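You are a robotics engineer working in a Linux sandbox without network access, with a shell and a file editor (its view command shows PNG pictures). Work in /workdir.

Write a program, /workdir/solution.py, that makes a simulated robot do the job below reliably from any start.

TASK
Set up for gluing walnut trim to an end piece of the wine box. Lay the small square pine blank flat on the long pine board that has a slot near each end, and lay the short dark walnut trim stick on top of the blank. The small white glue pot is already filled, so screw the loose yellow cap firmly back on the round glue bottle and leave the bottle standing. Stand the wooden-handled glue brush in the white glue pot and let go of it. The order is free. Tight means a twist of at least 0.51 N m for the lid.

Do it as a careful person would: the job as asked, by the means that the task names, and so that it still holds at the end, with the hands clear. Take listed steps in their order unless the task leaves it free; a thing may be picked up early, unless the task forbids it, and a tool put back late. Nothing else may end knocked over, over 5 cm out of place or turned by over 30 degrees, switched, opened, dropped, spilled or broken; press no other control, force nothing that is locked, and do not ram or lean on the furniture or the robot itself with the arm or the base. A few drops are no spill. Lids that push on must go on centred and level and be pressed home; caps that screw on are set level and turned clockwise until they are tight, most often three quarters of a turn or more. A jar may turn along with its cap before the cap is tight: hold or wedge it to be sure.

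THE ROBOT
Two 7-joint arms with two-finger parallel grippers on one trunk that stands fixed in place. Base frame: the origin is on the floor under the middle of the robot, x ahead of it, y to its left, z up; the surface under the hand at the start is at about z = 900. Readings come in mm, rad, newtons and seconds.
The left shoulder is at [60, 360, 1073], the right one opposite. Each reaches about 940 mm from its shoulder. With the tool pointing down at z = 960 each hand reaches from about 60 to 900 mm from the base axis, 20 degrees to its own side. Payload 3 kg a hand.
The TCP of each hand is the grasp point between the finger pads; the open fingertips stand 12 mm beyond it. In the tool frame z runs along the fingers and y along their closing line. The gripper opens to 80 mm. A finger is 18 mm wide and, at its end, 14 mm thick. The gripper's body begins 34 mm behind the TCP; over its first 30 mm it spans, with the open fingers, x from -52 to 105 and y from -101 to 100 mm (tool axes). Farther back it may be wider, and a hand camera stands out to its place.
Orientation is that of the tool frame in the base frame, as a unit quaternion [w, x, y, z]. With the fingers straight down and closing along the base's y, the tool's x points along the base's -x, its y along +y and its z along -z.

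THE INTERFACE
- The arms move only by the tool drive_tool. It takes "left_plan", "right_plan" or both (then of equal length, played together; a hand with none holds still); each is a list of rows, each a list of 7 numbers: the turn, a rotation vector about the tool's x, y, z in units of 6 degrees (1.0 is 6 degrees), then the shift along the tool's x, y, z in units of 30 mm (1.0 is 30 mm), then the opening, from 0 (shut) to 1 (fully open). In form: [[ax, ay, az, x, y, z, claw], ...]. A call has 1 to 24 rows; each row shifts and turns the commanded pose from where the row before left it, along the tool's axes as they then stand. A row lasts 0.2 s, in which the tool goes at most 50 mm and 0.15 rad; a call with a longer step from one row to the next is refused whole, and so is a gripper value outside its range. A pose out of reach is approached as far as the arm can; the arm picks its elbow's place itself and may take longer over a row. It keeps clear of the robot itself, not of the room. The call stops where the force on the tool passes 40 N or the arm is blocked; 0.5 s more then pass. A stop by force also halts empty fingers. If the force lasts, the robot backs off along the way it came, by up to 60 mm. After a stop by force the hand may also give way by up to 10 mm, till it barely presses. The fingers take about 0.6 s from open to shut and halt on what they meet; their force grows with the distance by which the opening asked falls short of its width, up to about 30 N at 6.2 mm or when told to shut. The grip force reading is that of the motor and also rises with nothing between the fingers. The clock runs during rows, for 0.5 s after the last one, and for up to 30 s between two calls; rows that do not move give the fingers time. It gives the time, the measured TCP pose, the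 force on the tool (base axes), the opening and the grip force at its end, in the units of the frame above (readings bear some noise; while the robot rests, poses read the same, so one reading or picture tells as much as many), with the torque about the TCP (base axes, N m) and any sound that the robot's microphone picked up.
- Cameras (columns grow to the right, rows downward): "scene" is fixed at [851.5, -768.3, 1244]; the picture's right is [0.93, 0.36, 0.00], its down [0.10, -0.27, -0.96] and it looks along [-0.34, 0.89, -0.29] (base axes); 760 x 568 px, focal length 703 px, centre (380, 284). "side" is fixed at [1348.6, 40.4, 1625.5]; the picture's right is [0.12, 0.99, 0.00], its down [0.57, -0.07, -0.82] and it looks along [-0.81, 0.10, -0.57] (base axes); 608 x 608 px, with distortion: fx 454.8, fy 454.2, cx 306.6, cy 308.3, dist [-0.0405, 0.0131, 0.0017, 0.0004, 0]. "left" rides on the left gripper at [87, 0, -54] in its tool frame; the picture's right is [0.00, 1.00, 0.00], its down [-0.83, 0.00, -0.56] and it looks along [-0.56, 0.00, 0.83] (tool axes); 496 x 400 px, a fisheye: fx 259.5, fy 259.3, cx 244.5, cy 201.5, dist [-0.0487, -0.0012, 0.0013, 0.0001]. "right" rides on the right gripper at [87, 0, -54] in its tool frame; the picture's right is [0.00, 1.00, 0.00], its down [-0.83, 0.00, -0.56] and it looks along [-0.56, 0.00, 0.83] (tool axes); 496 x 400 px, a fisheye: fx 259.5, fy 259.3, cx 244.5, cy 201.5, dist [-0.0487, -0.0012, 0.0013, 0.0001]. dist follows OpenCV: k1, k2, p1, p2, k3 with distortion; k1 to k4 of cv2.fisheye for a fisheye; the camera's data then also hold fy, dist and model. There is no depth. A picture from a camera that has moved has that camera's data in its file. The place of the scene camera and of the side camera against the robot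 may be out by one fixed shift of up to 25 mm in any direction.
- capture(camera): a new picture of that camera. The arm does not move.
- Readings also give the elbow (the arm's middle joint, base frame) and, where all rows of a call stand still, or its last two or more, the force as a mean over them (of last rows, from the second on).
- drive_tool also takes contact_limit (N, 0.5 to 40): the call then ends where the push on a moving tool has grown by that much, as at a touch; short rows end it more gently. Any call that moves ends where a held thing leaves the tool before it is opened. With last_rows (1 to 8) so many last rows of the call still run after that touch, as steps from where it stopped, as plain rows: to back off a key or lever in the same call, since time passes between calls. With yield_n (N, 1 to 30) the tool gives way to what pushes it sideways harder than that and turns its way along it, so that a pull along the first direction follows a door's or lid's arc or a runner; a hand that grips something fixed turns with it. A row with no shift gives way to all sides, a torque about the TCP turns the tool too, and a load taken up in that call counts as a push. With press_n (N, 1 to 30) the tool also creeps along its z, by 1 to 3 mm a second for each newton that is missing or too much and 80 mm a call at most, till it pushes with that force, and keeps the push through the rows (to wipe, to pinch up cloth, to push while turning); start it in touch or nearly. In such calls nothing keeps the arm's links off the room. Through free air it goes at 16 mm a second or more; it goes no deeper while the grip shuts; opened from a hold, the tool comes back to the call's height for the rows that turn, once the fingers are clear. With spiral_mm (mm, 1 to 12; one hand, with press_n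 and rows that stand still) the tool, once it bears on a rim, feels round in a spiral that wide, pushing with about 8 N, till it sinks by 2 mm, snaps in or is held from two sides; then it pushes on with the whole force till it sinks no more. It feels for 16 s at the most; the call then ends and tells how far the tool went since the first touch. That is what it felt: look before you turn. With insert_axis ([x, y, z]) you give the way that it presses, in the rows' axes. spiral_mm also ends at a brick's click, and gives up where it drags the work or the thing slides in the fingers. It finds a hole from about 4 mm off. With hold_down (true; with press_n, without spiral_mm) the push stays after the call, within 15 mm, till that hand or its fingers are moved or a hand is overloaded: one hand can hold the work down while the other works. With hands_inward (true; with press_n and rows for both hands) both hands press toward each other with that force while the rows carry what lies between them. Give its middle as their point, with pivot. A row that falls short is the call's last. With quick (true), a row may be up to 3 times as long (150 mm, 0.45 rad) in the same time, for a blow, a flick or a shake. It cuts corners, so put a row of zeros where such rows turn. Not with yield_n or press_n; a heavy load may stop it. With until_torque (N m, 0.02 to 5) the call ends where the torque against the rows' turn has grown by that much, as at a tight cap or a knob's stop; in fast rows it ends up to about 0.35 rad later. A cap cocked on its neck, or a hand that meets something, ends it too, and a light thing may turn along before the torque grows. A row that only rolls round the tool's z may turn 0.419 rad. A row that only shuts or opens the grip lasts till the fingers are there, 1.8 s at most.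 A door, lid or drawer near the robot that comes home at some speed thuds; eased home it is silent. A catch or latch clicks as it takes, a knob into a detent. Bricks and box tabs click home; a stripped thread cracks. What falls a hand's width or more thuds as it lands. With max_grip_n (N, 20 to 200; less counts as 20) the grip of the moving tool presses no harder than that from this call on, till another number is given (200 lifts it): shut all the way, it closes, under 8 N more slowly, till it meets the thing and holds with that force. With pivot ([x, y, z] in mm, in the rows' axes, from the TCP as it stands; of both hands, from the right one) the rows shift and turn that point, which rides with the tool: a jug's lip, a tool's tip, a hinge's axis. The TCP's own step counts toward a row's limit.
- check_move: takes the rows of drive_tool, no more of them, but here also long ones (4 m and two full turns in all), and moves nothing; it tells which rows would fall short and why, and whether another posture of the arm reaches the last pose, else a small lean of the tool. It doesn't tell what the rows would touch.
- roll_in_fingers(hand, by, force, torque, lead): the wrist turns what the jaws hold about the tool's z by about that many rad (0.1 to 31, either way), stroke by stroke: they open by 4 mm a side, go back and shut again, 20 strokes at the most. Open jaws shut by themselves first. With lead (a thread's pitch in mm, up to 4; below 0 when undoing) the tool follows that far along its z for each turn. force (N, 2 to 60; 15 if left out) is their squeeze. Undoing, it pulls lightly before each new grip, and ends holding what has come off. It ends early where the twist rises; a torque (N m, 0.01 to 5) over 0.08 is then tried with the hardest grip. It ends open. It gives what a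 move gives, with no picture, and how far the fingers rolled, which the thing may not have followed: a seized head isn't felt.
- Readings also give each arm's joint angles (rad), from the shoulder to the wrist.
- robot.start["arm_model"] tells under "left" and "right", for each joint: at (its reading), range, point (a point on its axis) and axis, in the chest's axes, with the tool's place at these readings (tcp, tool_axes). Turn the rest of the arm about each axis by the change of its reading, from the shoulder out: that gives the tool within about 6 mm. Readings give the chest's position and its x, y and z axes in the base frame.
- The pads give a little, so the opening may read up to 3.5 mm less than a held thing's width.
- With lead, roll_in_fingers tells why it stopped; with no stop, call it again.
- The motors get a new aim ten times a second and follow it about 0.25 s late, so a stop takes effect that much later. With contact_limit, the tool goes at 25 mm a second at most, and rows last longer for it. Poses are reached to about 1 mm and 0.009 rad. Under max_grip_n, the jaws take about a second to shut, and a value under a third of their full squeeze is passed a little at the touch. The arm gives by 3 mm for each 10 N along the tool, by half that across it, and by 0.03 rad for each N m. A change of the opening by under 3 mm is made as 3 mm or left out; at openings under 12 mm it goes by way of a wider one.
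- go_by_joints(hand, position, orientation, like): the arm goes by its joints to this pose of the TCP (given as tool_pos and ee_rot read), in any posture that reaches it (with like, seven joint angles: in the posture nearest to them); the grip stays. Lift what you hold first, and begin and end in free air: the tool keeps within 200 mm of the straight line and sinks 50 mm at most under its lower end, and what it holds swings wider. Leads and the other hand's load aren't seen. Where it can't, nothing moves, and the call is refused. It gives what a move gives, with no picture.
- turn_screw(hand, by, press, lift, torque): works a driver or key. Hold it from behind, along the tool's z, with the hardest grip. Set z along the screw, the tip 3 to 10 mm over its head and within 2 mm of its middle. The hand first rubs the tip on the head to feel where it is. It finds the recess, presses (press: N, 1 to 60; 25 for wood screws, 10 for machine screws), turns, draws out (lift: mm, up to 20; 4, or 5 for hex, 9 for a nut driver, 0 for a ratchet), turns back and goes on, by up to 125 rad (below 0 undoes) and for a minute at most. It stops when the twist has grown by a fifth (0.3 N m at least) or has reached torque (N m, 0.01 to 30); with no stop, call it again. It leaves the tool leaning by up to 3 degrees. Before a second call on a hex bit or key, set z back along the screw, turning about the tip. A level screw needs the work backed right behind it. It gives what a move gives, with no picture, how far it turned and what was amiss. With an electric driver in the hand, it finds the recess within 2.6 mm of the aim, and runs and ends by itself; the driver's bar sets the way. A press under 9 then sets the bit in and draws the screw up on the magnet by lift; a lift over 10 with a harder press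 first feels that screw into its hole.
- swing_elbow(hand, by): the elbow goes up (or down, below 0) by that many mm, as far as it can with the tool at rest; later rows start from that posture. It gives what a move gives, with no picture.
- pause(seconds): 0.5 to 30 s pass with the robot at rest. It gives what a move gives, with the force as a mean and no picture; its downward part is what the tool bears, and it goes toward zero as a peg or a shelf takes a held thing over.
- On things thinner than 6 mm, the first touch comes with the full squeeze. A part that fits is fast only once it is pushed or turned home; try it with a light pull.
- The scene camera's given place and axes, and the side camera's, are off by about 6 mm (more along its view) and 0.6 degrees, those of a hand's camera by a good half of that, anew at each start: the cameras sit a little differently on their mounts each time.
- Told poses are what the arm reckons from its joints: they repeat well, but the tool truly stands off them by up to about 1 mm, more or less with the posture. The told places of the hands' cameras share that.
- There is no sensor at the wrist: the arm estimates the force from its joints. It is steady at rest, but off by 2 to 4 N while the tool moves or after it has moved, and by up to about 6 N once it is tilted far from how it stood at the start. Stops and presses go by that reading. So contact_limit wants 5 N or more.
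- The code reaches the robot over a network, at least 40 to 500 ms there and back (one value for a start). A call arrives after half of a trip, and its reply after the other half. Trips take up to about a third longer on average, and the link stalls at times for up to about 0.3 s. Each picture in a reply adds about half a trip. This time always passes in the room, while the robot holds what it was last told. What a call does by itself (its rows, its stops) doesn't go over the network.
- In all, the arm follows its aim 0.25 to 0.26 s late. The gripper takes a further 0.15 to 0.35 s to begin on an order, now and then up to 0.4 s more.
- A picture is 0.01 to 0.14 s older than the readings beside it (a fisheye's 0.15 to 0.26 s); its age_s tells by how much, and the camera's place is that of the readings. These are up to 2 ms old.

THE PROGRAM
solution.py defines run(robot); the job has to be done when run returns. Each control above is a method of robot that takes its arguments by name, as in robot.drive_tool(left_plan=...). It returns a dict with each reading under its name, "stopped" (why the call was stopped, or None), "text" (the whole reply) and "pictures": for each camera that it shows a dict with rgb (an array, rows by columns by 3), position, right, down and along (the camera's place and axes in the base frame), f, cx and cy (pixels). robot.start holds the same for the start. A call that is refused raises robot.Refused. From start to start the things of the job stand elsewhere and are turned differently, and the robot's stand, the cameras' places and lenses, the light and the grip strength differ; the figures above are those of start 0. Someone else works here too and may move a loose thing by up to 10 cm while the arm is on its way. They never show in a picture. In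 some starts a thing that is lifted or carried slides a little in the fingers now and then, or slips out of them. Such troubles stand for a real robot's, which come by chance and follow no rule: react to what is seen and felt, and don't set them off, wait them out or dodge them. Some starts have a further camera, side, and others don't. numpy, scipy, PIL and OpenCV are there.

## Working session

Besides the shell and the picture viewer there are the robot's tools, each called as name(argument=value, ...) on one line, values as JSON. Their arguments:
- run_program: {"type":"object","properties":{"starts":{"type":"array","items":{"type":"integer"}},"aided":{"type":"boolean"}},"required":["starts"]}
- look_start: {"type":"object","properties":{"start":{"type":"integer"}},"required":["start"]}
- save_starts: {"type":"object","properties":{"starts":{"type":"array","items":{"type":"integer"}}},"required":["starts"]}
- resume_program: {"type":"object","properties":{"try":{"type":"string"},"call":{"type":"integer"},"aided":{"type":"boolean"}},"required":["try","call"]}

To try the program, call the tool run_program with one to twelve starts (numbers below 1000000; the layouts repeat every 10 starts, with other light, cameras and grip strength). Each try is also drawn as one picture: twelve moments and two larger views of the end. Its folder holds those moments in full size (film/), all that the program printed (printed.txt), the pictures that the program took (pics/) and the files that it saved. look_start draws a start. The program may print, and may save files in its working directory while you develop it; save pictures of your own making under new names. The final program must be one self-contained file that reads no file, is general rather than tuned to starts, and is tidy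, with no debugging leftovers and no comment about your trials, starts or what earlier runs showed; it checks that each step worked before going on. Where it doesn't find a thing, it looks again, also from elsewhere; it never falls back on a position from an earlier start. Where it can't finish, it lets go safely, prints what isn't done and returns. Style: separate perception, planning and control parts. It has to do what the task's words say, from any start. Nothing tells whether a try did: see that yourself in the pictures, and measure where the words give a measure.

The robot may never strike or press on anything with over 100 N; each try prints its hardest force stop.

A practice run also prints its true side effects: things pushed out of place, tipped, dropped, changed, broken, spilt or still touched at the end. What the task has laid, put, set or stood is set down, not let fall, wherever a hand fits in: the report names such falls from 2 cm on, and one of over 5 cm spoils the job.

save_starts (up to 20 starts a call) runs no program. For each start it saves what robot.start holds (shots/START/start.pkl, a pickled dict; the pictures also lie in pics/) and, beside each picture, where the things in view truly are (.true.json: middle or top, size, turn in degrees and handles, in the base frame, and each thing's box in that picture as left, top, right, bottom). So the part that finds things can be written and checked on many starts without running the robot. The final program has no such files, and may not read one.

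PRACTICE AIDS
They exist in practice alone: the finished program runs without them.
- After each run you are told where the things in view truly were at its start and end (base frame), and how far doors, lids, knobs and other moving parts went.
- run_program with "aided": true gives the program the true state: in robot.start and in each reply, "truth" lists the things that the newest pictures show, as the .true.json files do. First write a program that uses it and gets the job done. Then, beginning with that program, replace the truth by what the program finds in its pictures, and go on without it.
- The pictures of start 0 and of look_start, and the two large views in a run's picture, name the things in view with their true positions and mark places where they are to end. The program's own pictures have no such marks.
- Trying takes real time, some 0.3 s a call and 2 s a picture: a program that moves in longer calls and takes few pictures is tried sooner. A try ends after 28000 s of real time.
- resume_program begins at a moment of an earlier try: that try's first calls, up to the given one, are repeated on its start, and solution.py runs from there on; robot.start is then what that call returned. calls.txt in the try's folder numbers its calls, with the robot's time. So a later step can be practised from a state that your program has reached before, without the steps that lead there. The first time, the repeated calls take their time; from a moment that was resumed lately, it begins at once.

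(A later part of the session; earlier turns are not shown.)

```bash
cd /workdir/dev; cat p0_base.py p1_view.py p2_bench.py
```

```text
"""Sets up for gluing: blank on the board, trim on the blank, cap on the bottle, brush in the pot.

The file has four parts: perception (pictures to places), planning (places to motions),
control (motions to robot calls) and the job (the steps, their checks and retries).
Lengths are in mm, angles in degrees unless they are joint angles.
"""
import heapq
import itertools
from contextlib import contextmanager, suppress
from dataclasses import dataclass, field, replace
from functools import cache, cached_property, partial
from typing import Callable

import cv2
import numpy as np
from scipy import ndimage, optimize
from scipy.spatial.transform import Rotation

HANDS = ("left", "right")
UP, SIDEWAYS = np.array([0.0, 0.0, 1.0]), np.array([0.0, 1.0, 0.0])
BENCH = 900.0


class Trouble(Exception):
    """A step went otherwise than planned."""


class Impasse(Trouble):
    """No plan works with the things where they are."""


def other(hand):
    return HANDS[1 - HANDS.index(hand)]


def unit(vector):
    return np.asarray(vector, float) / np.linalg.norm(vector)


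def heading(degrees):
    return np.array([np.cos(np.radians(degrees)), np.sin(np.radians(degrees)), 0.0])


def bearing(vector):
    return float(np.degrees(np.arctan2(vector[1], vector[0])))


def wrap(degrees, period=360.0):
    return (degrees + period / 2) % period - period / 2


def turn(axis, degrees):
    return Rotation.from_rotvec(unit(axis) * np.radians(degrees)).as_matrix()


def at_height(point, z):
    return np.array([point[0], point[1], z], float)


@dataclass(frozen=True)
class Pose:
    """A place and an orientation, whose axes are the columns of R."""
    p: np.ndarray
    R: np.ndarray

    @staticmethod
    def facing(point, z, x):
        z = unit(z)
        x = unit(x - z * (x @ z))
        return Pose(np.asarray(point, float), np.column_stack([x, np.cross(z, x), z]))

    @staticmethod
    def down(point, yaw, lean=0.0):
        """Fingers down, the camera looking towards `yaw`; `lean` swings the fingers to the camera's side."""
        return Pose(np.asarray(point, float), Pose.facing(point, -UP, -heading(yaw)).R @ turn([0, 1, 0], lean))

    def __matmul__(self, inner):
        return Pose(self.p + self.R @ inner.p, self.R @ inner.R)

    def inverse(self):
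        return Pose(-self.R.T @ self.p, self.R.T)

    def carry(self, points):
        return np.asarray(points, float) @ self.R.T + self.p

    def local(self, points):
        return (np.asarray(points, float) - self.p) @ self.R

    def shifted(self, by):
        return Pose(self.p + by, self.R)

    def raised(self, by):
        return self.shifted(UP * by)

    def backed(self, by):
        return self.shifted(-self.R[:, 2] * by)

    def swung(self, axis, degrees, about=None):
        about = self.p if about is None else about
        rotation = turn(axis, degrees)
        return Pose(about + rotation @ (self.p - about), rotation @ self.R)

    def gap(self, to):
        """The distance and the angle to another pose."""
        cosine = (np.trace(self.R.T @ to.R) - 1) / 2
        return float(np.linalg.norm(to.p - self.p)), float(np.degrees(np.arccos(np.clip(cosine, -1, 1))))

    def line_to(self, to, step, angle_step):
        """Evenly spaced poses from just after this one up to the other."""
        distance, angle = self.gap(to)
        count = max(1, int(np.ceil(max(distance / step, angle / angle_step))))
        shares = np.arange(1, count + 1) / count
        whole = Rotation.from_matrix(self.R.T @ to.R).as_rotvec()
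        turns = Rotation.from_rotvec(shares[:, None] * whole).as_matrix()
        return [Pose(self.p + share * (to.p - self.p), self.R @ part) for share, part in zip(shares, turns)]


# ---------------------------------------------------------------- perception: cameras

CAMERA = Pose.facing([87.0, 0.0, -54.0], [-0.559, 0.0, 0.829], np.array([0.0, 1.0, 0.0]))


def corners(low, high):
    return np.array(list(itertools.product(*zip(low, high))), float)


@dataclass(frozen=True)
class Grid:
    """Level square cells; an array on the grid is indexed [x, y]."""
    origin: np.ndarray
    cell: float
    shape: tuple

    @staticmethod
    def between(low, high, cell):
        low = np.floor(np.asarray(low[:2]) / cell) * cell
        return Grid(low, cell, tuple(np.ceil((np.asarray(high[:2]) - low) / cell).astype(int) + 1))

    @staticmethod
    def around(point, radius, cell):
        return Grid.between(np.asarray(point[:2]) - radius, np.asarray(point[:2]) + radius, cell)

    def points(self, z):
        xy = np.moveaxis(np.indices(self.shape, np.float32), 0, -1) * self.cell + self.origin.astype(np.float32)
        return np.dstack([xy, np.full(self.shape, z, np.float32)])

    def point(self, index, z=BENCH):
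        return at_height(self.origin + np.asarray(index) * self.cell, z)

    def index(self, points):
        return (np.asarray(points)[..., :2] - self.origin) / self.cell

    def read(self, array, points, outside=0.0):
        index = np.moveaxis(self.index(points), -1, 0)
        return ndimage.map_coordinates(array, index, order=0, cval=outside)


LIGHT, PINE, WALNUT, YELLOW, ORANGE, GREY = range(6)
CUE_SCALE = 2048


def ramp(values, start, end):
    return np.clip((values - start) / (end - start), 0, 1)


def colour_cues(rgb, clear):
    """Brightness and the likeness to five colours, all judged against the bench's wood in the same picture."""
    red, green, blue = np.moveaxis(np.log(cv2.GaussianBlur(rgb, None, 0.6) + 6), -1, 0)
    light, warmth, redness = (red + green) / 2, red - blue, red - green
    wood = clear & (warmth > 0.14) & (warmth < 0.5) & (light > 4.8)
    wood = wood if wood.sum() > 500 else clear
    light, warmth, redness = (plane - np.median(plane[wood]) for plane in (light, warmth, redness))
    return np.array([light,
                     light + 2 * warmth - redness,
                     ramp(-light, 0.15, 0.6) * (0.35 + 0.65 * ramp(redness, -0.01, 0.06)),
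                     ramp(warmth - 2.5 * redness, 0.1, 0.45),
                     ramp(warmth, 0.08, 0.33) * ramp(redness, 0.02, 0.08) * ramp(light, -0.7, -0.4),
                     ramp(-warmth, 0.0, 0.4) * ramp(light, -0.8, -0.5)])


class View:
    """One picture of a hand's fisheye camera. `mounts` holds each camera's offset from its told place."""

    def __init__(self, hand, picture, opening, mounts):
        self.hand, self.mounts = hand, mounts
        axes = np.column_stack([picture["right"], picture["down"], picture["along"]])
        self.told = Pose(np.array(picture["position"], float), Rotation.from_matrix(axes).as_matrix())
        self.focal = np.array([picture["f"], picture["fy"]], np.float32)
        self.middle = np.array([picture["cx"], picture["cy"]], np.float32)
        self.lens = np.array(picture["dist"], float)
        self.rgb = np.ascontiguousarray(picture["rgb"], np.uint8)
        self.clear = self.unhidden(opening)
        self.cues = (colour_cues(self.rgb.astype(np.float32), self.clear > 0) * CUE_SCALE).astype(np.int16)

    @property
    def pose(self):
        return self.told @ self.mounts[self.hand]

    def image_of(self, local):
        radius = np.hypot(local[..., 0], local[..., 1]) + 1e-6
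        angle = np.arctan2(radius, local[..., 2])
        bent = angle * np.polyval([*self.lens[::-1], 1.0], np.minimum(angle, 1.5) ** 2)
        return (local[..., :2] * (bent / radius)[..., None] * self.focal + self.middle).astype(np.float32)

    def project(self, points):
        return self.image_of(self.pose.local(points))

    def unhidden(self, opening):
        """The pixels inside the lens's circle that the gripper does not cover."""
        mask = np.zeros(self.rgb.shape[:2], np.uint8)
        cv2.circle(mask, tuple(int(v) for v in self.middle), int(1.02 * self.focal[0]), 1, -1)
        half = opening / 2
        for side in (np.array([1, 1, 1]), np.array([1, -1, 1])):
            tip = corners([-9, half, -10], [9, half + 16, 12]) * side
            root = corners([-10, half + 8, -36], [12, half + 31, -20]) * side
            for part in (tip, np.vstack([tip[::2], root])):
                cv2.fillConvexPoly(mask, cv2.convexHull(self.image_of(CAMERA.local(part)).astype(np.int32)), 0)
        body = self.image_of(CAMERA.local([[15, y, -34] for y in range(-120, 121, 10)]))
        cv2.fillPoly(mask, [np.vstack([body, [[2000, 2000], [-2000, 2000]]]).astype(np.int32)], 0)
        return cv2.erode(mask, cv2.getStructuringElement(cv2.MORPH_ELLIPSE, (21, 21)))

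    def hide(self, points):
        """Leaves out the pixels covered by a body with these outer points."""
        hull = cv2.convexHull(self.project(points).astype(np.int32))
        cv2.fillConvexPoly(self.clear, hull, 0)
        cv2.polylines(self.clear, [hull], True, 0, 12)

    def sample(self, points, cue=None):
        """The colours, or one cue, at these points in space, and whether they are seen."""
        pixels = self.project(points)
        flat = pixels.reshape(-1, pixels.shape[-2], 2)
        image, scale = (self.rgb, 1) if cue is None else (self.cues[cue], CUE_SCALE)
        values = cv2.remap(image, flat, None, cv2.INTER_LINEAR) / np.float32(scale)
        seen = cv2.remap(self.clear, flat, None, cv2.INTER_NEAREST) > 0
        return values.reshape(pixels.shape[:-1] + values.shape[2:]), seen.reshape(pixels.shape[:-1])


def nearness(view, points):
    """How much a view counts at these points: the more, the nearer and steeper it looks at them."""
    rays = view.pose.p - points
    return (rays[..., 2] * 200 / (rays ** 2).sum(-1)) ** 3


def weighted_mean(sights):
    """Of (values, weights) pairs; NaN where all weights are zero."""
    total = weights = 0.0
    for values, weight in sights:
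        total, weights = total + weight * values, weights + weight
    return np.where(weights > 0, total / np.maximum(weights, 1e-12), np.nan)


def blend(views, points, cue):
    """A cue at points in space as the nearer views see it; NaN where none does."""
    def sight(view):
        values, seen = view.sample(points, cue)
        return values, seen * nearness(view, points)

    return weighted_mean(map(sight, views)).astype(np.float32)


def grain(view, grid, fine=2.0, coarse=9.0):
    """The view laid on the bench's plane with only its local pattern left, and where it is seen."""
    rgb, seen = view.sample(grid.points(BENCH))
    weight = seen.astype(np.float32)
    light = np.log(rgb.mean(2) + 8) * weight

    def blurred(image, width):
        sigma = width / grid.cell
        return cv2.GaussianBlur(image, None, sigma) / (cv2.GaussianBlur(weight, None, sigma) + 1e-4)

    pattern = (blurred(light, fine) - blurred(light, coarse)) * weight
    return pattern / np.sqrt(blurred(pattern ** 2, coarse) + 0.006 ** 2), seen


def shared_marks(first, second, patterns):
    """Pairs of places on the bench's plane at which two views show the same mark."""
    (grid_a, image_a, seen_a), (grid_b, image_b, seen_b) = patterns[first], patterns[second]
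    half, slack, pairs = 14, 12, []
    for i, j in itertools.product(*(range(half, n - half, 20) for n in grid_a.shape)):
        k, l = np.round(grid_b.index(grid_a.point((i, j)))).astype(int)
        patch = np.s_[i - half:i + half + 1, j - half:j + half + 1]
        field_ = np.s_[k - half - slack:k + half + slack + 1, l - half - slack:l + half + slack + 1]
        if min(k, l) < half + slack or k + half + slack >= grid_b.shape[0] or l + half + slack >= grid_b.shape[1]:
            continue
        if not (seen_a[patch].all() and seen_b[field_].all()):
            continue
        score = cv2.matchTemplate(image_b[field_], image_a[patch], cv2.TM_CCOEFF_NORMED)
        m, n = np.unravel_index(score.argmax(), score.shape)
        if score[m, n] < 0.65 or not (0 < m < 2 * slack and 0 < n < 2 * slack):
            continue
        slopes = np.gradient(score[m - 1:m + 2, n - 1:n + 2])
        bend = -np.array([[*(np.diff(score[m - 1:m + 2, n], 2)), np.gradient(slopes[0], axis=1)[1, 1]],
                          [np.gradient(slopes[0], axis=1)[1, 1], *(np.diff(score[m, n - 1:n + 2], 2))]])
        if np.linalg.eigvalsh(bend)[0] > 0.03:
            peak = np.array([m, n]) - slack + np.linalg.solve(bend, [slopes[0][1, 1], slopes[1][1, 1]])
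            pairs.append((grid_a.point((i, j)), grid_b.point(np.array([k, l]) + peak)))
    return pairs


def calibrate(views, mounts):
    """Sets each camera's offset on its mount so that all views agree on the bench's grain."""
    patterns = []
    for view in views:
        grid = Grid.around(view.pose.p, 380, 2.0)
        patterns.append((grid, *grain(view, grid)))
    sights = []
    for pair in itertools.combinations(range(len(views)), 2):
        if np.linalg.norm(views[pair[0]].pose.p - views[pair[1]].pose.p) < 520:
            marks = shared_marks(*pair, patterns)
            if marks:
                sights.append([(views[n], views[n].pose.local(places)) for n, places in zip(pair, zip(*marks))])

    def offsets(numbers):
        return {hand: Pose(part[:3], Rotation.from_rotvec(part[3:] / 500).as_matrix())
                for hand, part in zip(HANDS, numbers.reshape(2, 6))}

    def misfit(numbers):
        trial = offsets(numbers)

        def landing(view, rays):
            pose = view.told @ trial[view.hand]
            rays = rays @ pose.R.T
            return pose.p[:2] + rays[:, :2] * (BENCH - pose.p[2]) / rays[:, 2:]

        return np.concatenate([(landing(*a) - landing(*b)).ravel() for a, b in sights] + [numbers / 5])

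    numbers = np.zeros(12)
    for scale in (4.0, 1.5, 0.6):
        numbers = optimize.least_squares(misfit, numbers, loss="cauchy", f_scale=scale).x
    mounts.update(offsets(numbers))
# ---------------------------------------------------------------- perception: the bench and its clutter

SURVEY_HEIGHT = 1340.0
TALLEST = 1225.0


def plane_warp(grid, eye, z, to_grid, to_eye):
    """The map between the cells in which two eyes, looking at the bench's plane, see a point at height z."""
    near = (eye[2] - z) / (eye[2] - BENCH)
    far = (to_eye[2] - BENCH) / (to_eye[2] - z)
    start = to_eye[:2] + (eye[:2] + (grid.origin - eye[:2]) * near - to_eye[:2]) * far
    scale, (row, column) = near * far * grid.cell / to_grid.cell, to_grid.index(start)
    return np.array([[scale, 0, column], [0, scale, row]])


def warped(image, warp, grid, border=0.0, flags=cv2.INTER_LINEAR):
    return cv2.warpAffine(image, warp, grid.shape[::-1], flags=flags | cv2.WARP_INVERSE_MAP, borderValue=border)


def surface_heights(views):
    """Plane-sweep stereo: for each view, the greatest height at which each ray may meet a surface (NaN if unsure),
    and whether that height is the only one that fits."""
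    eyes = [view.pose.p for view in views]
    grids = [Grid.around(eye, 440, 3.0) for eye in eyes]
    patterns = [grain(view, grid, 2.2, 10.0)[0] for view, grid in zip(views, grids)]
    levels = SURVEY_HEIGHT - 1 / (1 / (SURVEY_HEIGHT - BENCH) + 2.6e-5 * np.arange(-3, 80))
    results = []
    for eye, grid, pattern in zip(eyes, grids, patterns):
        gaps = np.linalg.norm(np.array(eyes) - eye, axis=1)
        partners = [n for n in np.argsort(gaps) if 60 < gaps[n] < 430][:7]
        scores = np.zeros((len(levels), *grid.shape), np.float32)
        for level, z in enumerate(levels):
            top = [np.zeros(grid.shape, np.float32) for _ in range(3)]
            for n in partners:
                partner = warped(patterns[n], plane_warp(grid, eye, z, grids[n], eyes[n]), grid)
                score = np.minimum(cv2.blur(pattern * partner, (11, 11)), 1.0)
                for rank in range(3):
                    top[rank], score = np.maximum(top[rank], score), np.minimum(top[rank], score)
            scores[level] = sum(top) / 3 + 0.08 * (abs(z - BENCH) < 1)
        best, likeliest = scores.max(0), levels[scores.argmax(0)]
        highest = levels[::-1][(scores[::-1] > 0.75 * best).argmax(0)]
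        sure = highest < likeliest + 10
        height = np.where(sure, likeliest, highest).astype(np.float32)
        height[(best < 0.42) | (height < BENCH - 7)] = np.nan
        results.append((eye, grid, height, np.where(sure, height, np.nan).astype(np.float32)))
    return results


@dataclass(frozen=True)
class Bench:
    """`front` lies on the front edge with x inward; `bare` and `heights` tell what stands in each cell,
    and `plain` whether it looks as even as bare wood."""
    front: Pose
    grid: Grid
    bare: np.ndarray
    heights: np.ndarray
    plain: np.ndarray

    def depth(self, points):
        return (np.asarray(points) - self.front.p) @ self.front.R[:, 0]

    def whole(self, cell):
        top = self.grid.points(BENCH)[self.bare]
        return Grid.between(top.min(0) - 40, top.max(0) + 40, cell)


def front_edge(views, top):
    """The straight side of the bench's top that faces the robot, from points on the top."""
    def support(inward):
        depths = top @ heading(inward)
        nearest = np.percentile(depths, 0.3)
        return (depths < nearest + 25).sum() * (nearest > 0)

    inward = max(range(-120, 121), key=support)
    frame = Pose(at_height(heading(inward) * np.percentile(top @ heading(inward), 0.3), BENCH), turn(UP, inward))
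    reach = frame.local(top)
    along = np.arange(*np.percentile(reach[reach[:, 0] < 40, 1], [2, 98]), 8.0)
    across = np.arange(-30.0, 70.0)
    lines = frame.carry(np.dstack([*np.meshgrid(across, along), np.zeros((len(along), len(across)))]))
    found = []
    for view in views:
        rgb, seen = view.sample(lines)
        step = ndimage.gaussian_filter1d(rgb[..., 0] * 2 - rgb[..., 2], 1.5, axis=1, order=1)
        good = seen.all(1) & (np.linalg.norm((lines[:, 0] - view.pose.p)[:, :2], axis=1) < 380)
        found += zip(along[good], across[step.argmax(1)[good]])
    along, across = np.array(found).T
    line = [0.0, np.median(across)]
    for scale in (5.0, 1.0):
        line = optimize.least_squares(lambda k: np.polyval(k, along) - across, line, loss="cauchy", f_scale=scale).x
    return frame @ Pose(np.array([line[1], 0.0, 0.0]), turn(UP, -np.degrees(np.arctan(line[0]))))


def map_bench(views):
    """Carves away the space that rays pass through on their way to a surface; what is left may be solid."""
    surfaces = surface_heights(views)
    eyes = np.array([eye for eye, *_ in surfaces])
    grid = Grid.between(eyes.min(0) - 400, eyes.max(0) + 400, 5.0)
    levels = np.arange(BENCH + 6, 1140, 6.0)
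    passed, met = np.zeros((2, len(levels), *grid.shape), np.uint8)
    for eye, own_grid, *maps in surfaces:
        for level, z in enumerate(levels):
            warp = plane_warp(grid, UP * 1e9, z, own_grid, eye)
            highest, sure = (warped(heights, warp, grid, np.nan, cv2.INTER_NEAREST) for heights in maps)
            passed[level] += highest < z - 2
            met[level] += np.abs(sure - z) < 5
    free = passed >= 2
    heights = np.where(free.any(0), levels[free.argmax(0)] - 6, TALLEST)
    solid = (met >= 2) & (met > passed)
    heights = np.maximum(heights, (solid * levels[:, None, None]).max(0))
    bare = ndimage.binary_opening((heights == BENCH) & (passed[0] >= 2), iterations=2)
    if not bare.any():
        raise Trouble("the bench is not in sight")
    parts, _ = ndimage.label(bare | ndimage.binary_opening(heights < BENCH + 45, iterations=3))
    bare &= parts == np.bincount(parts[bare]).argmax()
    front = front_edge(views, grid.points(BENCH)[bare])
    plain = ndimage.morphological_gradient(np.nan_to_num(blend(views, grid.points(BENCH), LIGHT), nan=-9), 3) < 0.22
    return Bench(front, grid, bare & (front.local(grid.points(BENCH))[..., 0] > 0), heights, plain)
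```

```bash
cd /workdir/dev; cat p3_things.py p4_body.py
```

```text
# ---------------------------------------------------------------- perception: the things of the job

SIZES = {"blank": (90.0, 100.0, 18.0), "board": (360.0, 100.0, 18.0), "trim": (110.0, 12.0, 10.0),
         "brush": (160.0, 19.0, 11.0), "bottle": (58.0, 58.0, 168.0), "cap": (40.0, 40.0, 20.0),
         "pot": (72.0, 72.0, 40.0), "capped bottle": (58.0, 58.0, 172.0), "upright brush": (24.0, 24.0, 160.0)}
ROUND = ("bottle", "cap", "pot", "capped bottle", "upright brush")
WIDTHS = {"blank": 18.0, "trim": 12.0, "brush": 14.0, "cap": 40.0, "bottle": 36.0, "capped bottle": 40.0}
POT_FLOOR = 4.0
BASES = {"blank": ("board",), "trim": ("board", "blank"), "cap": ("board", "blank"), "brush": ("board", "blank", "pot")}
LEVEL = (0.0, 0.0)
STICK_TILTS = [(0.0, float(sign * pitch)) for sign in (1, -1) for pitch in range(5, 30, 3)]
TILTS = {"trim": STICK_TILTS, "brush": STICK_TILTS + [(0.0, pitch) for pitch in (32.0, 35.0, 38.0)],
         "blank": [tuple(heading(way)[:2] * slope) for way in range(0, 360, 30) for slope in (6, 10, 14, 19)]}


@dataclass(frozen=True)
class Thing:
    """`foot` is the middle of the underside; the brush's yaw points to its bristles; `tilt` is about its own x and y.

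    `matches` tells how well each of the edges that were in view matched the pictures."""
    name: str
    foot: np.ndarray
    yaw: float = 0.0
    tilt: tuple = LEVEL
    matches: tuple = ()

    @property
    def sighted(self):
        return len(self.matches) / len(OUTLINES[self.name])

    @property
    def score(self):
        return float(verdict(self.matches)) if self.matches else 0.0

    @property
    def level(self):
        return self.tilt == LEVEL

    @property
    def size(self):
        return np.array(SIZES[self.name])

    @cached_property
    def frame(self):
        return Pose(self.foot, turn(UP, self.yaw) @ Rotation.from_rotvec(np.radians([*self.tilt, 0])).as_matrix())

    @property
    def top(self):
        return self.frame.carry(UP * self.size[2])

    def underside(self, inset=0.0):
        """Points all over the underside, keeping `inset` from its border."""
        halves = self.size[:2] / 2 - inset
        points = np.dstack(np.meshgrid(*(np.linspace(-half, half, int(half / 2.5) + 2) for half in halves), 0)).reshape(-1, 3)
        return self.frame.carry(points[np.linalg.norm(points, axis=1) <= halves[0]] if self.name in ROUND else points)

    def distance(self, points):
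        """From points to the thing's surface; below zero inside it."""
        beyond = np.abs(self.frame.local(points) - UP * self.size[2] / 2) - self.size / 2
        if self.name in ROUND:
            radial = np.linalg.norm((points - self.foot)[..., :2], axis=-1) - self.size[0] / 2
            beyond = np.stack([radial, beyond[..., 2]], -1)
        return np.linalg.norm(np.maximum(beyond, 0), axis=-1) + np.minimum(beyond.max(-1), 0)


@dataclass(frozen=True)
class Edge:
    """Points along an edge of a thing, in its frame; inside, `cue` is higher than outside by `contrast` at least.

    Where the side under the edge faces the camera and looks alike, the outline lies `drop` lower."""
    points: np.ndarray
    normals: np.ndarray
    cue: int
    contrast: float
    drop: float = 0.0


def straight(start, end, z, *looks):
    """The inside is on the left, seen from above."""
    start, end = at_height(start, z), at_height(end, z)
    count = int(np.clip(np.linalg.norm(end - start) / 7, 3, 14))
    shares = (np.arange(count)[:, None] + 0.8) / (count + 0.6)
    return Edge(start + shares * (end - start), np.tile(unit(np.cross(end - start, UP)), (count, 1)), *looks)


def rectangle(first, last, width, z, *looks):
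    ends = [(first, -width / 2), (last, -width / 2), (last, width / 2), (first, width / 2)]
    return [straight(a, b, z, *looks) for a, b in zip(ends, ends[1:] + ends[:1])]


def circle(radius, z, *looks):
    thirds = np.array([heading(angle) for angle in range(0, 360, 12)]).reshape(3, -1, 3)
    return [Edge(normals * radius + UP * z, normals, *looks) for normals in thirds]


OUTLINES = {
    "board": rectangle(-180, 180, 100, 18, LIGHT, 0.1)
    + [straight((x, -side), (x, side), 18, LIGHT, 0.12) for x, side in ((161, 30), (-161, -30))],
    "blank": rectangle(-45, 45, 100, 18, PINE, 0.12),
    "trim": rectangle(-55, 55, 12, 10, WALNUT, 0.55, 10)[::2] + rectangle(-55, 55, 12, 10, WALNUT, 0.28, 10)[1::2],
    "brush": rectangle(-80, 28, 14, 6, ORANGE, 0.5)[::2] + rectangle(-80, 28, 14, 10, ORANGE, 0.5)[1::2]
    + rectangle(29, 52, 19, 11.5, GREY, 0.25)[1::2],
    "bottle": circle(15.3, 168, LIGHT, -0.4),
    "cap": circle(19.6, 20, YELLOW, 0.5, 20),
    "capped bottle": circle(19.6, 172, YELLOW, 0.4, 20),
    "pot": circle(35.5, 40, GREY, 0.17)}
PADDING = 90
HALF_TURN_ALIKE = ("board", "blank", "trim")
SURE = {"board": 0.7, "bottle": 0.7, "pot": 0.64, "cap": 0.6, "brush": 0.6, "trim": 0.74, "blank": 0.72, "capped bottle": 0.5}


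def verdict(edge_scores):
    """One score from those of the edges: the weakest counts as much as all the others."""
    return (np.mean(edge_scores, 0) + np.min(edge_scores, 0)) / 2


def candidates(plane, name, grid, base, tilt):
    """The places on the grid where the thing's outline fits, the best first; `plane(cue, z)` is a padded picture."""
    height = base - Thing(name, np.zeros(3), 0.0, tilt).underside()[:, 2].min()

    def read(cue, point):
        i, j = np.round(point[:2] / grid.cell).astype(int) + PADDING
        return plane(cue, 2 * round(point[2] / 2))[i:i + grid.shape[0], j:j + grid.shape[1]]

    period = 180 if name in HALF_TURN_ALIKE else 360
    best, yaws = np.full((2, *grid.shape), -1.0)
    for yaw in [0] if name in ROUND else np.arange(0, period, 450 / SIZES[name][0]):
        scores, frame = [], Thing(name, UP * height, yaw, tilt).frame
        for edge in OUTLINES[name]:
            steps = [(read(edge.cue, point - 3 * normal) - read(edge.cue, point + 3 * normal)) / edge.contrast
                     for point, normal in zip(frame.carry(edge.points), edge.normals @ frame.R.T)]
            scores.append(np.nan_to_num(np.clip(steps, -0.5, 1), nan=0.3).mean(0))
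        score = verdict(scores)
        yaws[score > best] = yaw
        best = np.maximum(best, score)
    peaks = np.argwhere(best == ndimage.maximum_filter(best, 9))
    peaks = sorted(map(tuple, peaks), key=lambda peak: -best[peak])[:300 if tilt == LEVEL else 20]
    return [Thing(name, grid.point(peak, height), yaws[peak], tilt, (best[peak],)) for peak in peaks]


def profiles(views, thing, offsets):
    """For each edge, its cue across each of its points, in units of its contrast; NaN where it is hidden."""
    frame = thing.frame

    def sight(view, edge):
        points, normals = frame.carry(edge.points), edge.normals @ frame.R.T
        facing = ((view.pose.p - points) * normals).sum(1) > 0
        lines = (points - UP * edge.drop * facing[:, None])[:, None] + offsets[:, None] * normals[:, None]
        values, seen = view.sample(lines, edge.cue)
        return values / edge.contrast, (seen.all(1) * nearness(view, points))[:, None]

    return [weighted_mean(sight(view, edge) for view in views) for edge in OUTLINES[thing.name]]


def fit(views, thing, reach=5.0):
    """Moves a thing by up to `reach` until its outline lies on the pictures' edges, and scores the match."""
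    edges = OUTLINES[thing.name]
    points, normals = (np.vstack(part) for part in zip(*((edge.points, edge.normals) for edge in edges)))
    arm = np.linalg.norm(points[:, :2], axis=1).max()
    levers = np.column_stack([normals[:, :2], np.cross(points, normals)[:, 2] / arm])
    for span in (reach, reach / 3, 0.6):
        offsets = np.arange(-2 * span - 3, 2 * span + 3.01, 0.25)
        slope = -ndimage.gaussian_filter1d(np.vstack(profiles(views, thing, offsets)), 4, axis=1, order=1) * 16
        sharpness = np.nan_to_num(slope / (1 + np.abs(slope)))
        steps = np.linspace(-span, span, 13)
        moves = np.array(list(itertools.product(steps, steps, [0] if thing.name in ROUND else steps)))
        across = (moves @ levers.T - offsets[0]) / 0.25
        rows = np.broadcast_to(np.arange(len(points)), across.shape)
        x, y, spin = moves[ndimage.map_coordinates(sharpness, [rows, across], order=1).sum(1).argmax()]
        thing = replace(thing, foot=thing.frame.carry([x, y, 0]), yaw=thing.yaw + np.degrees(spin / arm))
    steps = [np.clip(profile[:, 0] - profile[:, 1], -0.5, 1) for profile in profiles(views, thing, np.array([-2.2, 2.2]))]
    seen = [step[np.isfinite(step)] for step in steps]
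    return replace(thing, matches=tuple(each.mean() for each, step in zip(seen, steps) if len(each) > 0.3 * len(step) and len(each) > 1))


def certain(thing, margin=0.0):
    return thing.sighted > 0.65 and thing.score >= SURE[thing.name] + margin


def refuted(thing, below):
    return thing.sighted > 0.3 and np.mean(thing.matches) < below


def supports(things, thing):
    """The level things under a thing's middle that it could rest on."""
    return tuple(name for name in BASES.get(thing.name, ()) if name in things and things[name].level
                 and things[name].distance(at_height(thing.foot, things[name].top[2] - 1)) < 0)


def contacts(things, thing):
    """The things that a thing rests on or leans against."""
    return tuple(name for name, each in things.items() if each.distance(thing.underside()).min() < (1.5 if thing.level else 6))


def plausible(thing, others, bench):
    """Whether the thing would rest on something there, without being inside another; the pot is hollow for the brush."""
    def gap(points, names):
        return min((others[name].distance(points).min() for name in names), default=np.inf)

    solid = [name for name in others if {name, thing.name} != {"brush", "pot"}]
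    if bench.depth(thing.foot) < 0 or gap(thing.underside(5) + UP * 5, solid) < 0:
        return False
    if thing.level:
        return abs(max([BENCH] + [others[name].top[2] for name in supports(others, thing)]) - thing.foot[2]) < 2
    underside = thing.underside()
    return gap(underside[underside[:, 2] > np.percentile(underside[:, 2], 35)], others) < 3


def merit(thing):
    return thing.score * (thing.sighted > 0.65) - 0.05 * (not thing.level)


def search(views, name, grid, others, bench, tilts=(LEVEL,)):
    """The best match for a thing anywhere on the grid, on the bench or on the other things."""
    @cache
    def plane(cue, z):
        return np.pad(blend(views, grid.points(z), cue), PADDING, constant_values=np.nan)

    bases = [others[each] for each in BASES.get(name, ()) if each in others and others[each].level]
    guesses = []
    for base, tilt in itertools.product({BENCH} | {each.top[2] for each in bases}, tilts):
        if tilt == LEVEL or base < BENCH + (20 if name == "trim" else 1):
            guesses += itertools.islice((guess for guess in candidates(plane, name, grid, base, tilt) if plausible(guess, others, bench)), 6)
    found = [fit(views, guess) for guess in sorted(guesses, key=lambda guess: -guess.score)[:20]]
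    return max(found, key=merit, default=Thing(name, np.zeros(3)))


def handle_shows(view, pot):
    """Whether the brush's handle rises straight out of the pot, as a bar of its colour."""
    sideways = unit(np.cross(UP, view.pose.p - pot.foot))
    across, heights = np.meshgrid(np.arange(-36.0, 37.0), np.arange(70.0, 155.0, 3.0))
    colour, seen = view.sample(pot.foot + across[..., None] * sideways + heights[..., None] * UP, ORANGE)
    rows = seen.all(1)
    if rows.sum() < 12:
        return False
    bar = ndimage.uniform_filter1d(colour[rows], 7, axis=1)
    contrast = np.clip((bar[:, 14:-14] - np.maximum(bar[:, :-28], bar[:, 28:])) / 0.4, 0, 1)
    return contrast.mean(0).max() > 0.5


def droop(view, frame, along):
    """The angle by which the brush has turned out of `frame` in fingers that hold it at `along`, bristles away from the camera.

    It shows in where the warm colour of the handle ends at the ferrule."""
    angles = np.arange(24, -18, -0.1)
    pivot = np.array([along, 0, 5])
    edge = np.linspace([28, -3, 10.8], [28, 3, 10.8], 7) - pivot
    colours, _ = view.sample(frame.carry([pivot + edge @ turn(SIDEWAYS, angle).T for angle in angles]))
    red, _, blue = np.log(colours.mean(1) + 6).T
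    warmth = ndimage.gaussian_filter1d(red - blue, 2)
    fall = warmth[:-20] - warmth[20:]
    first = np.argmax(fall > 0.6 * fall.max())
    return angles[first + np.argmax(fall[first:first + 25]) + 10]
# ---------------------------------------------------------------- planning: the robot's body

def box_skin(low, high, spacing):
    """Points all over the faces of a box."""
    ticks = [np.linspace(a, b, int(np.ceil((b - a) / spacing)) + 1) for a, b in zip(low, high)]
    points = np.array(list(itertools.product(*ticks)))
    return points[((points == low) | (points == high)).any(1)]


def with_radius(points, radius):
    return np.column_stack([points, np.full(len(points), float(radius))])


PALM = with_radius(np.vstack([
    box_skin([-20, -100, -50], [20, 100, -34], 22), box_skin([-30, -100, -100], [30, 100, -62], 30),
    box_skin([-52, -20, -82], [-32, 20, -46], 22), box_skin([80, -13, -76], [106, 13, -44], 16),
    box_skin([-22, -88, -150], [22, 88, -120], 45), np.linspace([30, 0, -90], [80, 0, -62], 4)]), 2)
FINGER = np.vstack([box_skin([-9, 0, -8], [9, 14, 12], 10), corners([-10, 8, -30], [10, 26, -20])])
SLACK = 0.15


def hand_balls(opening):
    """The gripper as balls (x, y, z, radius) in the tool frame."""
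    finger = FINGER + [0, opening / 2, 0]
    return np.vstack([PALM, with_radius(finger, 0), with_radius(finger * [1, -1, 1], 0)])


def angle_about(axis, start, end):
    """The turn about an axis that brings one direction nearest to another."""
    return np.arctan2(np.cross(start, end) @ axis, (start * end).sum(-1) - (start @ axis) * (end @ axis))


def two_turns(outer, inner, start, end, side):
    """The turns about two crossed axes that bring one direction to another; `side` picks one of the two pairs."""
    kept = (end @ outer)[..., None] * outer + (start @ inner)[..., None] * inner
    spare = (start ** 2).sum(-1) - (kept ** 2).sum(-1)
    middle = kept + (side * np.sqrt(np.where(spare > 0, spare, np.nan)))[..., None] * np.cross(outer, inner)
    return angle_about(outer, middle, end), angle_about(inner, start, middle)


class Arm:
    """Kinematics of one arm, for many postures at once, and its links as balls."""

    def __init__(self, model, chest):
        self.at = np.array(model["at"])
        self.low, self.high = np.array(model["range"]).T
        self.points = chest.carry(model["point"])
        self.axes = np.array([chest.R @ unit(axis) for axis in model["axis"]])
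        self.tool = chest @ Pose(np.array(model["tcp"]), Rotation.from_matrix(np.array(model["tool_axes"]).T).as_matrix())
        self.skews = np.array([np.cross(np.eye(3), axis) for axis in self.axes])
        self.shoulder = self.points[0]
        self.links, self.balls = self.link_balls()

    def link_balls(self):
        shoulder, _, upper, elbow, wrist, _, flange = self.points
        _, pitch, _, bend, twist, flex, _ = self.axes
        fore = twist * np.sign(twist @ (wrist - elbow))
        flex = flex * -np.sign(shoulder[1])
        back = -self.tool.R[:, 2]
        rods = [(0, shoulder - 330 * UP, shoulder - 120 * UP, 78),
                (1, shoulder - 65 * pitch, shoulder + 65 * pitch, 68),
                (2, shoulder, upper, 66),
                (3, elbow - 55 * bend, elbow + 55 * bend, 62),
                (4, wrist - 370 * fore, wrist - 240 * fore, 62),
                (5, wrist - 220 * fore + 40 * flex, wrist - 130 * fore + 85 * flex, 45),
                (5, wrist - 130 * fore + 85 * flex, wrist + 75 * flex, 50),
                (6, wrist - 10 * flex, wrist + 20 * flex, 54),
                (6, flange + 35 * back, flange + 150 * back, 52)]
        links, balls = [], []
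        for link, start, end, radius in rods:
            count = int(np.ceil(np.linalg.norm(end - start) / 45)) + 1
            links += [link] * count
            balls.append(with_radius(np.linspace(start, end, count), radius))
        return np.array(links), np.vstack(balls)

    def spin(self, joint, angles):
        skew, angles = self.skews[joint], angles[:, None, None]
        return np.eye(3) + np.sin(angles) * skew + (1 - np.cos(angles)) * (skew @ skew)

    def frames(self, postures):
        """How each link has turned and shifted since the model's posture."""
        turns = np.tile(np.eye(3), (len(postures), 8, 1, 1))
        shifts = np.zeros((len(postures), 8, 3))
        for i, point in enumerate(self.points):
            turns[:, i + 1] = turns[:, i] @ self.spin(i, postures[:, i] - self.at[i])
            shifts[:, i + 1] = shifts[:, i] + (turns[:, i] - turns[:, i + 1]) @ point
        return turns, shifts

    def tools(self, turns, shifts):
        return turns[:, 7] @ self.tool.p + shifts[:, 7], turns[:, 7] @ self.tool.R

    def pose(self, posture):
        p, R = self.tools(*self.frames(posture[None]))
        return Pose(p[0], R[0])

    def link_centres(self, turns, shifts):
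        return np.einsum("nkij,kj->nki", turns[:, self.links], self.balls[:, :3]) + shifts[:, self.links]

    def slack(self, postures):
        """How far the joints are from their stops."""
        return np.minimum(postures - self.low, self.high - postures).min(-1)

    def postures(self, pose):
        """Postures that give a pose, in closed form, for settings of the last joint all over its range."""
        shoulder, _, _, elbow, wrist, _, flange = self.points
        settings = np.arange(self.low[6], self.high[6], 0.1) - self.at[6]
        roll, wrist_side, shoulder_side = np.array(list(itertools.product(settings, (1, -1), (1, -1)))).T
        whole = pose @ self.tool.inverse()
        sixth = whole.R @ self.spin(6, -roll)
        reach = whole.carry(flange) + sixth @ (wrist - flange) - shoulder
        fore, upper = wrist - elbow, shoulder - elbow
        cosine = (fore @ fore + upper @ upper - (reach ** 2).sum(1)) / (2 * np.linalg.norm(fore) * np.linalg.norm(upper))
        folded = angle_about(self.axes[3], fore, upper)
        bend = folded - np.sign(folded) * np.arccos(np.where(np.abs(cosine) < 1, cosine, np.nan))
        twist, flex = two_turns(*self.axes[4:6], -np.einsum("nji,nj->ni", sixth, reach), self.spin(3, -bend) @ upper - fore, wrist_side)
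        third = sixth @ self.spin(5, -flex) @ self.spin(4, -twist) @ self.spin(3, -bend)
        slew, lift = two_turns(*self.axes[:2], self.axes[2], third @ self.axes[2], shoulder_side)
        swivel = angle_about(self.axes[2], self.axes[3], self.spin(1, -lift) @ self.spin(0, -slew) @ third @ self.axes[3])
        middle = (self.low + self.high) / 2
        postures = middle + wrap(self.at + np.column_stack([slew, lift, swivel, bend, twist, flex, roll]) - middle, 2 * np.pi)
        return postures[self.slack(postures) > SLACK]

    def solve(self, places, axes, postures, rounds):
        """Follows the tool to nearby poses with the least joint motion, as the robot does; also gives the error left."""
        for left in range(rounds, -1, -1):
            turns, shifts = self.frames(postures)
            p, R = self.tools(turns, shifts)
            twist = np.cross(R, axes, axis=1).sum(2) / 2
            error = np.hstack([(places - p) / 300, twist])
            if not left:
                return postures, 300 * np.linalg.norm(error, axis=1)
            spins = np.einsum("nkij,kj->nki", turns[:, :7], self.axes)
            levers = p[:, None] - np.einsum("nkij,kj->nki", turns[:, :7], self.points) - shifts[:, :7]
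            jacobian = np.concatenate([np.cross(spins, levers) / 300, spins], 2)
            normal = jacobian.transpose(0, 2, 1) @ jacobian + 0.002 * np.eye(6)
            step = (jacobian @ np.linalg.solve(normal, error[..., None]))[..., 0]
            step *= np.minimum(1, 0.4 / (np.abs(step).max(1, keepdims=True) + 1e-9))
            postures = np.clip(postures + step, self.low + 0.04, self.high - 0.04)


STAND = with_radius(np.linspace([-190, 0, 760], [-190, 0, 1600], 21), 45)
```

```bash
cd /workdir/dev; cat p5_plan.py
```

```text
# ---------------------------------------------------------------- planning: free space and motions

HAND_HULL = np.array([[0, 62, -68, 48], [0, -62, -68, 48], [-8, 0, -68, 52], [90, 0, -60, 26],
                      [0, 34, -10, 30], [0, -34, -10, 30]], float)
NO_LOAD = np.zeros((0, 4))
ROOMY, LEEWAY = 30.0, 3.0
KEY_STOPS = ("grip", "touch", "set", "end", "wound")


def distance_field(heights, cell, levels):
    """The distance to the nearest of some columns, over each cell at each level."""
    distances = np.full((len(levels), *heights.shape), 1000, np.float32)
    for first, level in enumerate(levels):
        across = cv2.distanceTransform((heights < level).astype(np.uint8), cv2.DIST_L2, cv2.DIST_MASK_PRECISE)
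        for z, layer in zip(levels[first:], distances[first:]):
            np.minimum(layer, np.hypot(np.minimum(across, 1000) * cell, z - level), out=layer)
    return distances


class Space:
    """Distances to the bench, to its clutter and to the things of the job."""

    def __init__(self, bench=None, things=()):
        self.bench, self.things = bench, dict(things)
        if bench is not None:
            cells = bench.grid.points(BENCH)
            along = bench.front.local(cells)[..., 1]
            ends = along[bench.bare].min() + 10, along[bench.bare].max() - 10
            self.clutter = np.where((bench.depth(cells) > 25) & (along > ends[0]) & (along < ends[1]), bench.heights, BENCH)
            for thing in self.things.values():
                self.clutter[thing.distance(cells + UP * (thing.foot[2] - BENCH)) < 25] = BENCH
            self.clutter = ndimage.grey_opening(self.clutter * (self.clutter > BENCH + 6), 3)
            parts, count = ndimage.label(self.clutter)
            sizes, marks = (np.bincount(each, minlength=count + 1)[parts] for each in (parts.ravel(), parts[~bench.plain]))
            self.clutter = ndimage.grey_dilation(self.clutter * (sizes > np.where(marks, 20, 400)), 3) + 3
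            self.field = distance_field(self.clutter, bench.grid.cell, np.arange(BENCH + 5, TALLEST + 60, 10.0))

    @contextmanager
    def supposing(self, **things):
        """Lets plans be tried as if things stood elsewhere, or were gone."""
        known = self.things
        self.things = {name: thing for name, thing in (known | things).items() if thing is not None}
        try:
            yield
        finally:
            self.things = known

    def to_bench(self, points):
        if self.bench is None:
            return points[..., 2] - TALLEST + ROOMY
        above, before = points[..., 2] - BENCH, -self.bench.depth(points)
        outside = np.hypot(np.maximum(above, 0), np.maximum(before, 0))
        return np.minimum(outside + np.minimum(np.maximum(above, before), 0), points[..., 2] - 745)

    def to_clutter(self, points):
        if self.bench is None:
            return np.full(points.shape[:-1], np.inf)
        index = np.moveaxis(self.bench.grid.index(points), -1, 0)
        level = (points[..., 2] - BENCH - 5) / 10
        above = np.maximum(level - len(self.field) + 1, 0) * 10
        return ndimage.map_coordinates(self.field, [level, *index], order=1, mode="nearest") - 5 + above

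    def room(self, points, radii, touching=()):
        """The least gap between balls and anything that stands on the bench."""
        gaps = self.to_clutter(points)
        for name, thing in self.things.items():
            if name not in touching:
                gaps = np.minimum(gaps, thing.distance(points))
        return (gaps - radii).min(-1)


@dataclass(frozen=True)
class Balls:
    """An obstacle of rows (x, y, z, radius)."""
    rows: np.ndarray

    def distance(self, points):
        return (np.linalg.norm(points[..., None, :] - self.rows[:, :3], axis=-1) - self.rows[:, 3]).min(-1)


@dataclass(frozen=True)
class Stop:
    """A pose that the tool goes to in a straight line, with this opening, this load and these contacts allowed."""
    pose: Pose
    opening: float = 80.0
    touching: tuple = ()
    load: np.ndarray = field(default_factory=lambda: NO_LOAD)


@dataclass(frozen=True)
class Plan:
    """One way of doing a step. `draft` gives its named stops from the things' places as then known, or None.

    `detours` are further arguments for the draft, each with its cost, that change only the way between the key stops."""
    hand: str
    draft: partial
    cost: float = 0.0
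    detours: tuple = ()
    stops: dict = None
    postures: dict = None

    def __getitem__(self, name):
        return self.stops[name].pose


def placed(balls, places, axes):
    return balls[:, :3] @ axes.transpose(0, 2, 1) + places[:, None]


def stacked(poses):
    return np.array([pose.p for pose in poses]), np.array([pose.R for pose in poses])


class Planner:
    """Tries plans against the arms' reach and the space, and finds routes between postures.

    Up to `whim` is added to each plan's cost by chance, so that a way that has failed is not taken over and over."""

    def __init__(self, arms):
        self.arms, self.space = arms, Space()
        self.random, self.whim = np.random.default_rng(0), 0.0

    def body(self, hand, posture):
        """The whole arm as balls."""
        arm = self.arms[hand]
        frames = arm.frames(posture[None])
        centres = np.vstack([arm.link_centres(*frames)[0], placed(HAND_HULL, *arm.tools(*frames))[0]])
        return np.column_stack([centres, np.concatenate([arm.balls[:, 3], HAND_HULL[:, 3]])])

    def tool_room(self, places, axes, stop):
        """For each pose, the gap of the hand and its load to the things, and the hand's gap to the bench."""
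        hand = hand_balls(stop.opening)
        balls = np.vstack([hand, stop.load])
        points = placed(balls, places, axes)
        to_bench = (self.space.to_bench(points[:, :len(hand)]) - hand[:, 3]).min(1)
        return self.space.room(points, balls[:, 3], stop.touching), to_bench

    def arm_room(self, hand, postures, others):
        """For each posture, the arm's spare gap to the space, to its own base and to the balls `others`."""
        arm = self.arms[hand]
        frames = arm.frames(postures)
        centres, radii = arm.link_centres(*frames), arm.balls[:, 3]
        upper, lower, wrist = arm.links >= 2, arm.links >= 3, arm.links >= 5
        room = np.minimum(self.space.room(centres[:, upper], radii[upper]),
                          (self.space.to_bench(centres[:, lower]) - radii[lower]).min(1))
        hull = placed(HAND_HULL, *arm.tools(*frames))

        def apart(mine, theirs, their_radii):
            points = np.hstack([centres[:, mine], hull])
            gaps = np.linalg.norm(points[:, :, None] - theirs[..., None, :, :], axis=-1) - their_radii
            return (gaps.min(2) - np.concatenate([radii[mine], HAND_HULL[:, 3]])).min(1)

        others = np.vstack([others, STAND])
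        own = apart(wrist, centres[:, ~lower], radii[~lower])
        return np.minimum(room - 12, np.minimum(apart(lower, others[:, :3], others[:, 3]), own) - 22)

    def trace(self, plan, leeway):
        """The plan's poses, the index of each stop among them and the hand's least gap; None if it collides."""
        stops = list(plan.stops.values())
        poses, marks, least = [], [], np.inf
        for before, stop in zip([None] + stops, stops):
            leg = before.pose.line_to(stop.pose, 30, 12) if before else [stop.pose]
            room, to_bench = self.tool_room(*stacked(poses[-1:] + leg), stop)
            if min(room.min(), to_bench.min()) < -leeway:
                return None
            poses, least = poses + leg, min(least, room.min())
            marks.append(len(poses) - 1)
        return poses, marks, least

    def follow(self, hand, traced, posture, others, anew):
        """The traced plans that the arm can follow, each with its best postures."""
        arm = self.arms[hand]
        leeway, rounds, miss, jump = (0.0, 3, 3, 0.6) if anew else (LEEWAY, 6, 10, 1.3)
        length = max(len(poses) for _, poses, *_ in traced)
        tracks = [stacked(poses + poses[-1:] * (length - len(poses))) for _, poses, *_ in traced]
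        places, axes = (np.array(part) for part in zip(*tracks))
        seeds = [arm.postures(poses[0]) if anew else posture[None] for _, poses, *_ in traced]
        seeds = [each[np.argsort(-arm.slack(each))[:24]] for each in seeds]
        owner = np.repeat(np.arange(len(traced)), [len(each) for each in seeds])
        ways = np.vstack(seeds)[:, None]
        rooms = np.array([least for *_, least in traced])[owner]
        for step in range(length):
            now, error = arm.solve(places[owner, step], axes[owner, step], ways[:, -1], rounds)
            good = (error < miss) & (arm.slack(now) > SLACK - leeway / 40) & (np.abs(now - ways[:, -1]).max(1) < jump)
            owner, rooms, ways = owner[good], rooms[good], np.hstack([ways, now[:, None]])[good]
            if len(owner) and (step % 2 == 0 or step == length - 1):
                rooms = np.minimum(rooms, self.arm_room(hand, ways[:, -1], others) + 3 * leeway)
                owner, rooms, ways = (each[rooms > -leeway] for each in (owner, rooms, ways))
        whirl = np.abs(np.diff(ways, axis=1)).max((1, 2), initial=0.3) - 0.3
        costs = (0.25 * np.abs(ways[:, 1] - posture).max(1) + 0.15 * np.abs(ways[:, 1, 2]) + 4 * whirl
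                 + 5 * np.maximum(0.4 - arm.slack(ways[:, 1:]).min(1), 0) + 3 * np.maximum(1 - rooms / ROOMY, 0) ** 2)
        plans = []
        for index in np.unique(owner):
            plan, _, marks, _ = traced[index]
            best = np.flatnonzero(owner == index)[costs[owner == index].argmin()]
            plans.append(replace(plan, cost=plan.cost + costs[best], postures=dict(zip(plan.stops, ways[best, 1:][marks]))))
        return plans

    def attains(self, hand, stop, others):
        """Whether any posture puts the tool at a stop without a collision."""
        postures = self.arms[hand].postures(stop.pose)
        return (len(postures) > 0 and np.min(self.tool_room(*stacked([stop.pose]), stop)) >= 0
                and self.arm_room(hand, postures, others).max() > 0)

    def promising(self, plans, bodies):
        """Yields drafted plans, the cheapest first, leaving out those with a key stop that cannot be attained."""
        known, order = {}, itertools.count()

        def attained(hand, stop):
            key = hand, stop.opening, stop.pose.p.round().tobytes(), stop.pose.R.round(2).tobytes()
            if key not in known:
                known[key] = self.attains(hand, stop, bodies[other(hand)])
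            return known[key]

        plans = [replace(plan, cost=plan.cost + self.random.uniform(0, self.whim)) for plan in plans]
        queue = sorted((plan.cost, next(order), plan) for plan in plans)
        while queue:
            plan = heapq.heappop(queue)[2]
            stops = plan.draft()
            if stops and all(attained(plan.hand, stops[name]) for name in KEY_STOPS if name in stops):
                for arguments, cost in plan.detours:
                    detour = Plan(plan.hand, partial(plan.draft, *arguments), plan.cost + cost)
                    heapq.heappush(queue, (detour.cost, next(order), detour))
                yield replace(plan, stops=stops)

    def feasible(self, plans, postures, bodies):
        """Yields the plans that work from some posture, the better ones first."""
        traces = ((plan, self.trace(plan, 0.0)) for plan in itertools.islice(self.promising(plans, bodies), 1200))
        traced = itertools.islice(((plan, *trace) for plan, trace in traces if trace), 400)
        good = []
        while batch := list(itertools.islice(traced, 25)):
            for hand in HANDS:
                own = [entry for entry in batch if entry[0].hand == hand]
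                good += self.follow(hand, own, postures[hand], bodies[other(hand)], True) if own else []
            good.sort(key=lambda plan: plan.cost)
            while good and good[0].cost < batch[-1][0].cost + 2.2:
                yield good.pop(0)
        yield from good

    def passable(self, hand, stops, posture, others):
        """Whether the arm can go through these stops from its posture; under way, it gets some leeway."""
        plan = Plan(hand, None, stops=stops)
        trace = self.trace(plan, LEEWAY)
        return bool(trace and self.follow(hand, [(plan, *trace)], posture, others, False))

    def route(self, hand, start, goal, stop, others):
        """Postures to pass on the way from start to goal, keeping well clear of everything."""
        arm = self.arms[hand]

        def gaps(postures):
            room, to_bench = self.tool_room(*arm.tools(*arm.frames(postures)), replace(stop, touching=()))
            return np.minimum(np.minimum(room, to_bench), self.arm_room(hand, postures, others) + 12)

        ends = gaps(np.array([start, goal]))

        def clear(a, b):
            line = np.linspace(a, b, int(np.abs(b - a).max() / 0.09) + 2)
            allowed = [gap - 3 + 60 * np.abs(line - end).max(1) for gap, end in zip(ends, (start, goal))]
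            return (gaps(line) > np.minimum(np.minimum(*allowed), ROOMY + 10)).all()

        if clear(start, goal):
            return [goal]
        vias = self.random.normal(start + self.random.random((300, 1)) * (goal - start), [0.4, 0.3, 0.4, 0.3, 0.9, 0.4, 1.0])
        vias = np.clip(vias - [0, 0.25, 0, 0, 0, 0, 0], arm.low + SLACK, arm.high - SLACK)
        vias = sorted(vias[gaps(vias) > 2 * ROOMY], key=lambda via: np.linalg.norm(via - start) + np.linalg.norm(via - goal))
        outward, inward = [], []
        for via in vias[:80]:
            out, back = clear(start, via), clear(via, goal)
            if out and back:
                return [via, goal]
            outward, inward = outward + [via] * int(out), inward + [via] * int(back)
        for first, second in itertools.product(outward[:10], inward[:10]):
            if clear(first, second):
                return [first, second, goal]
        return None
```

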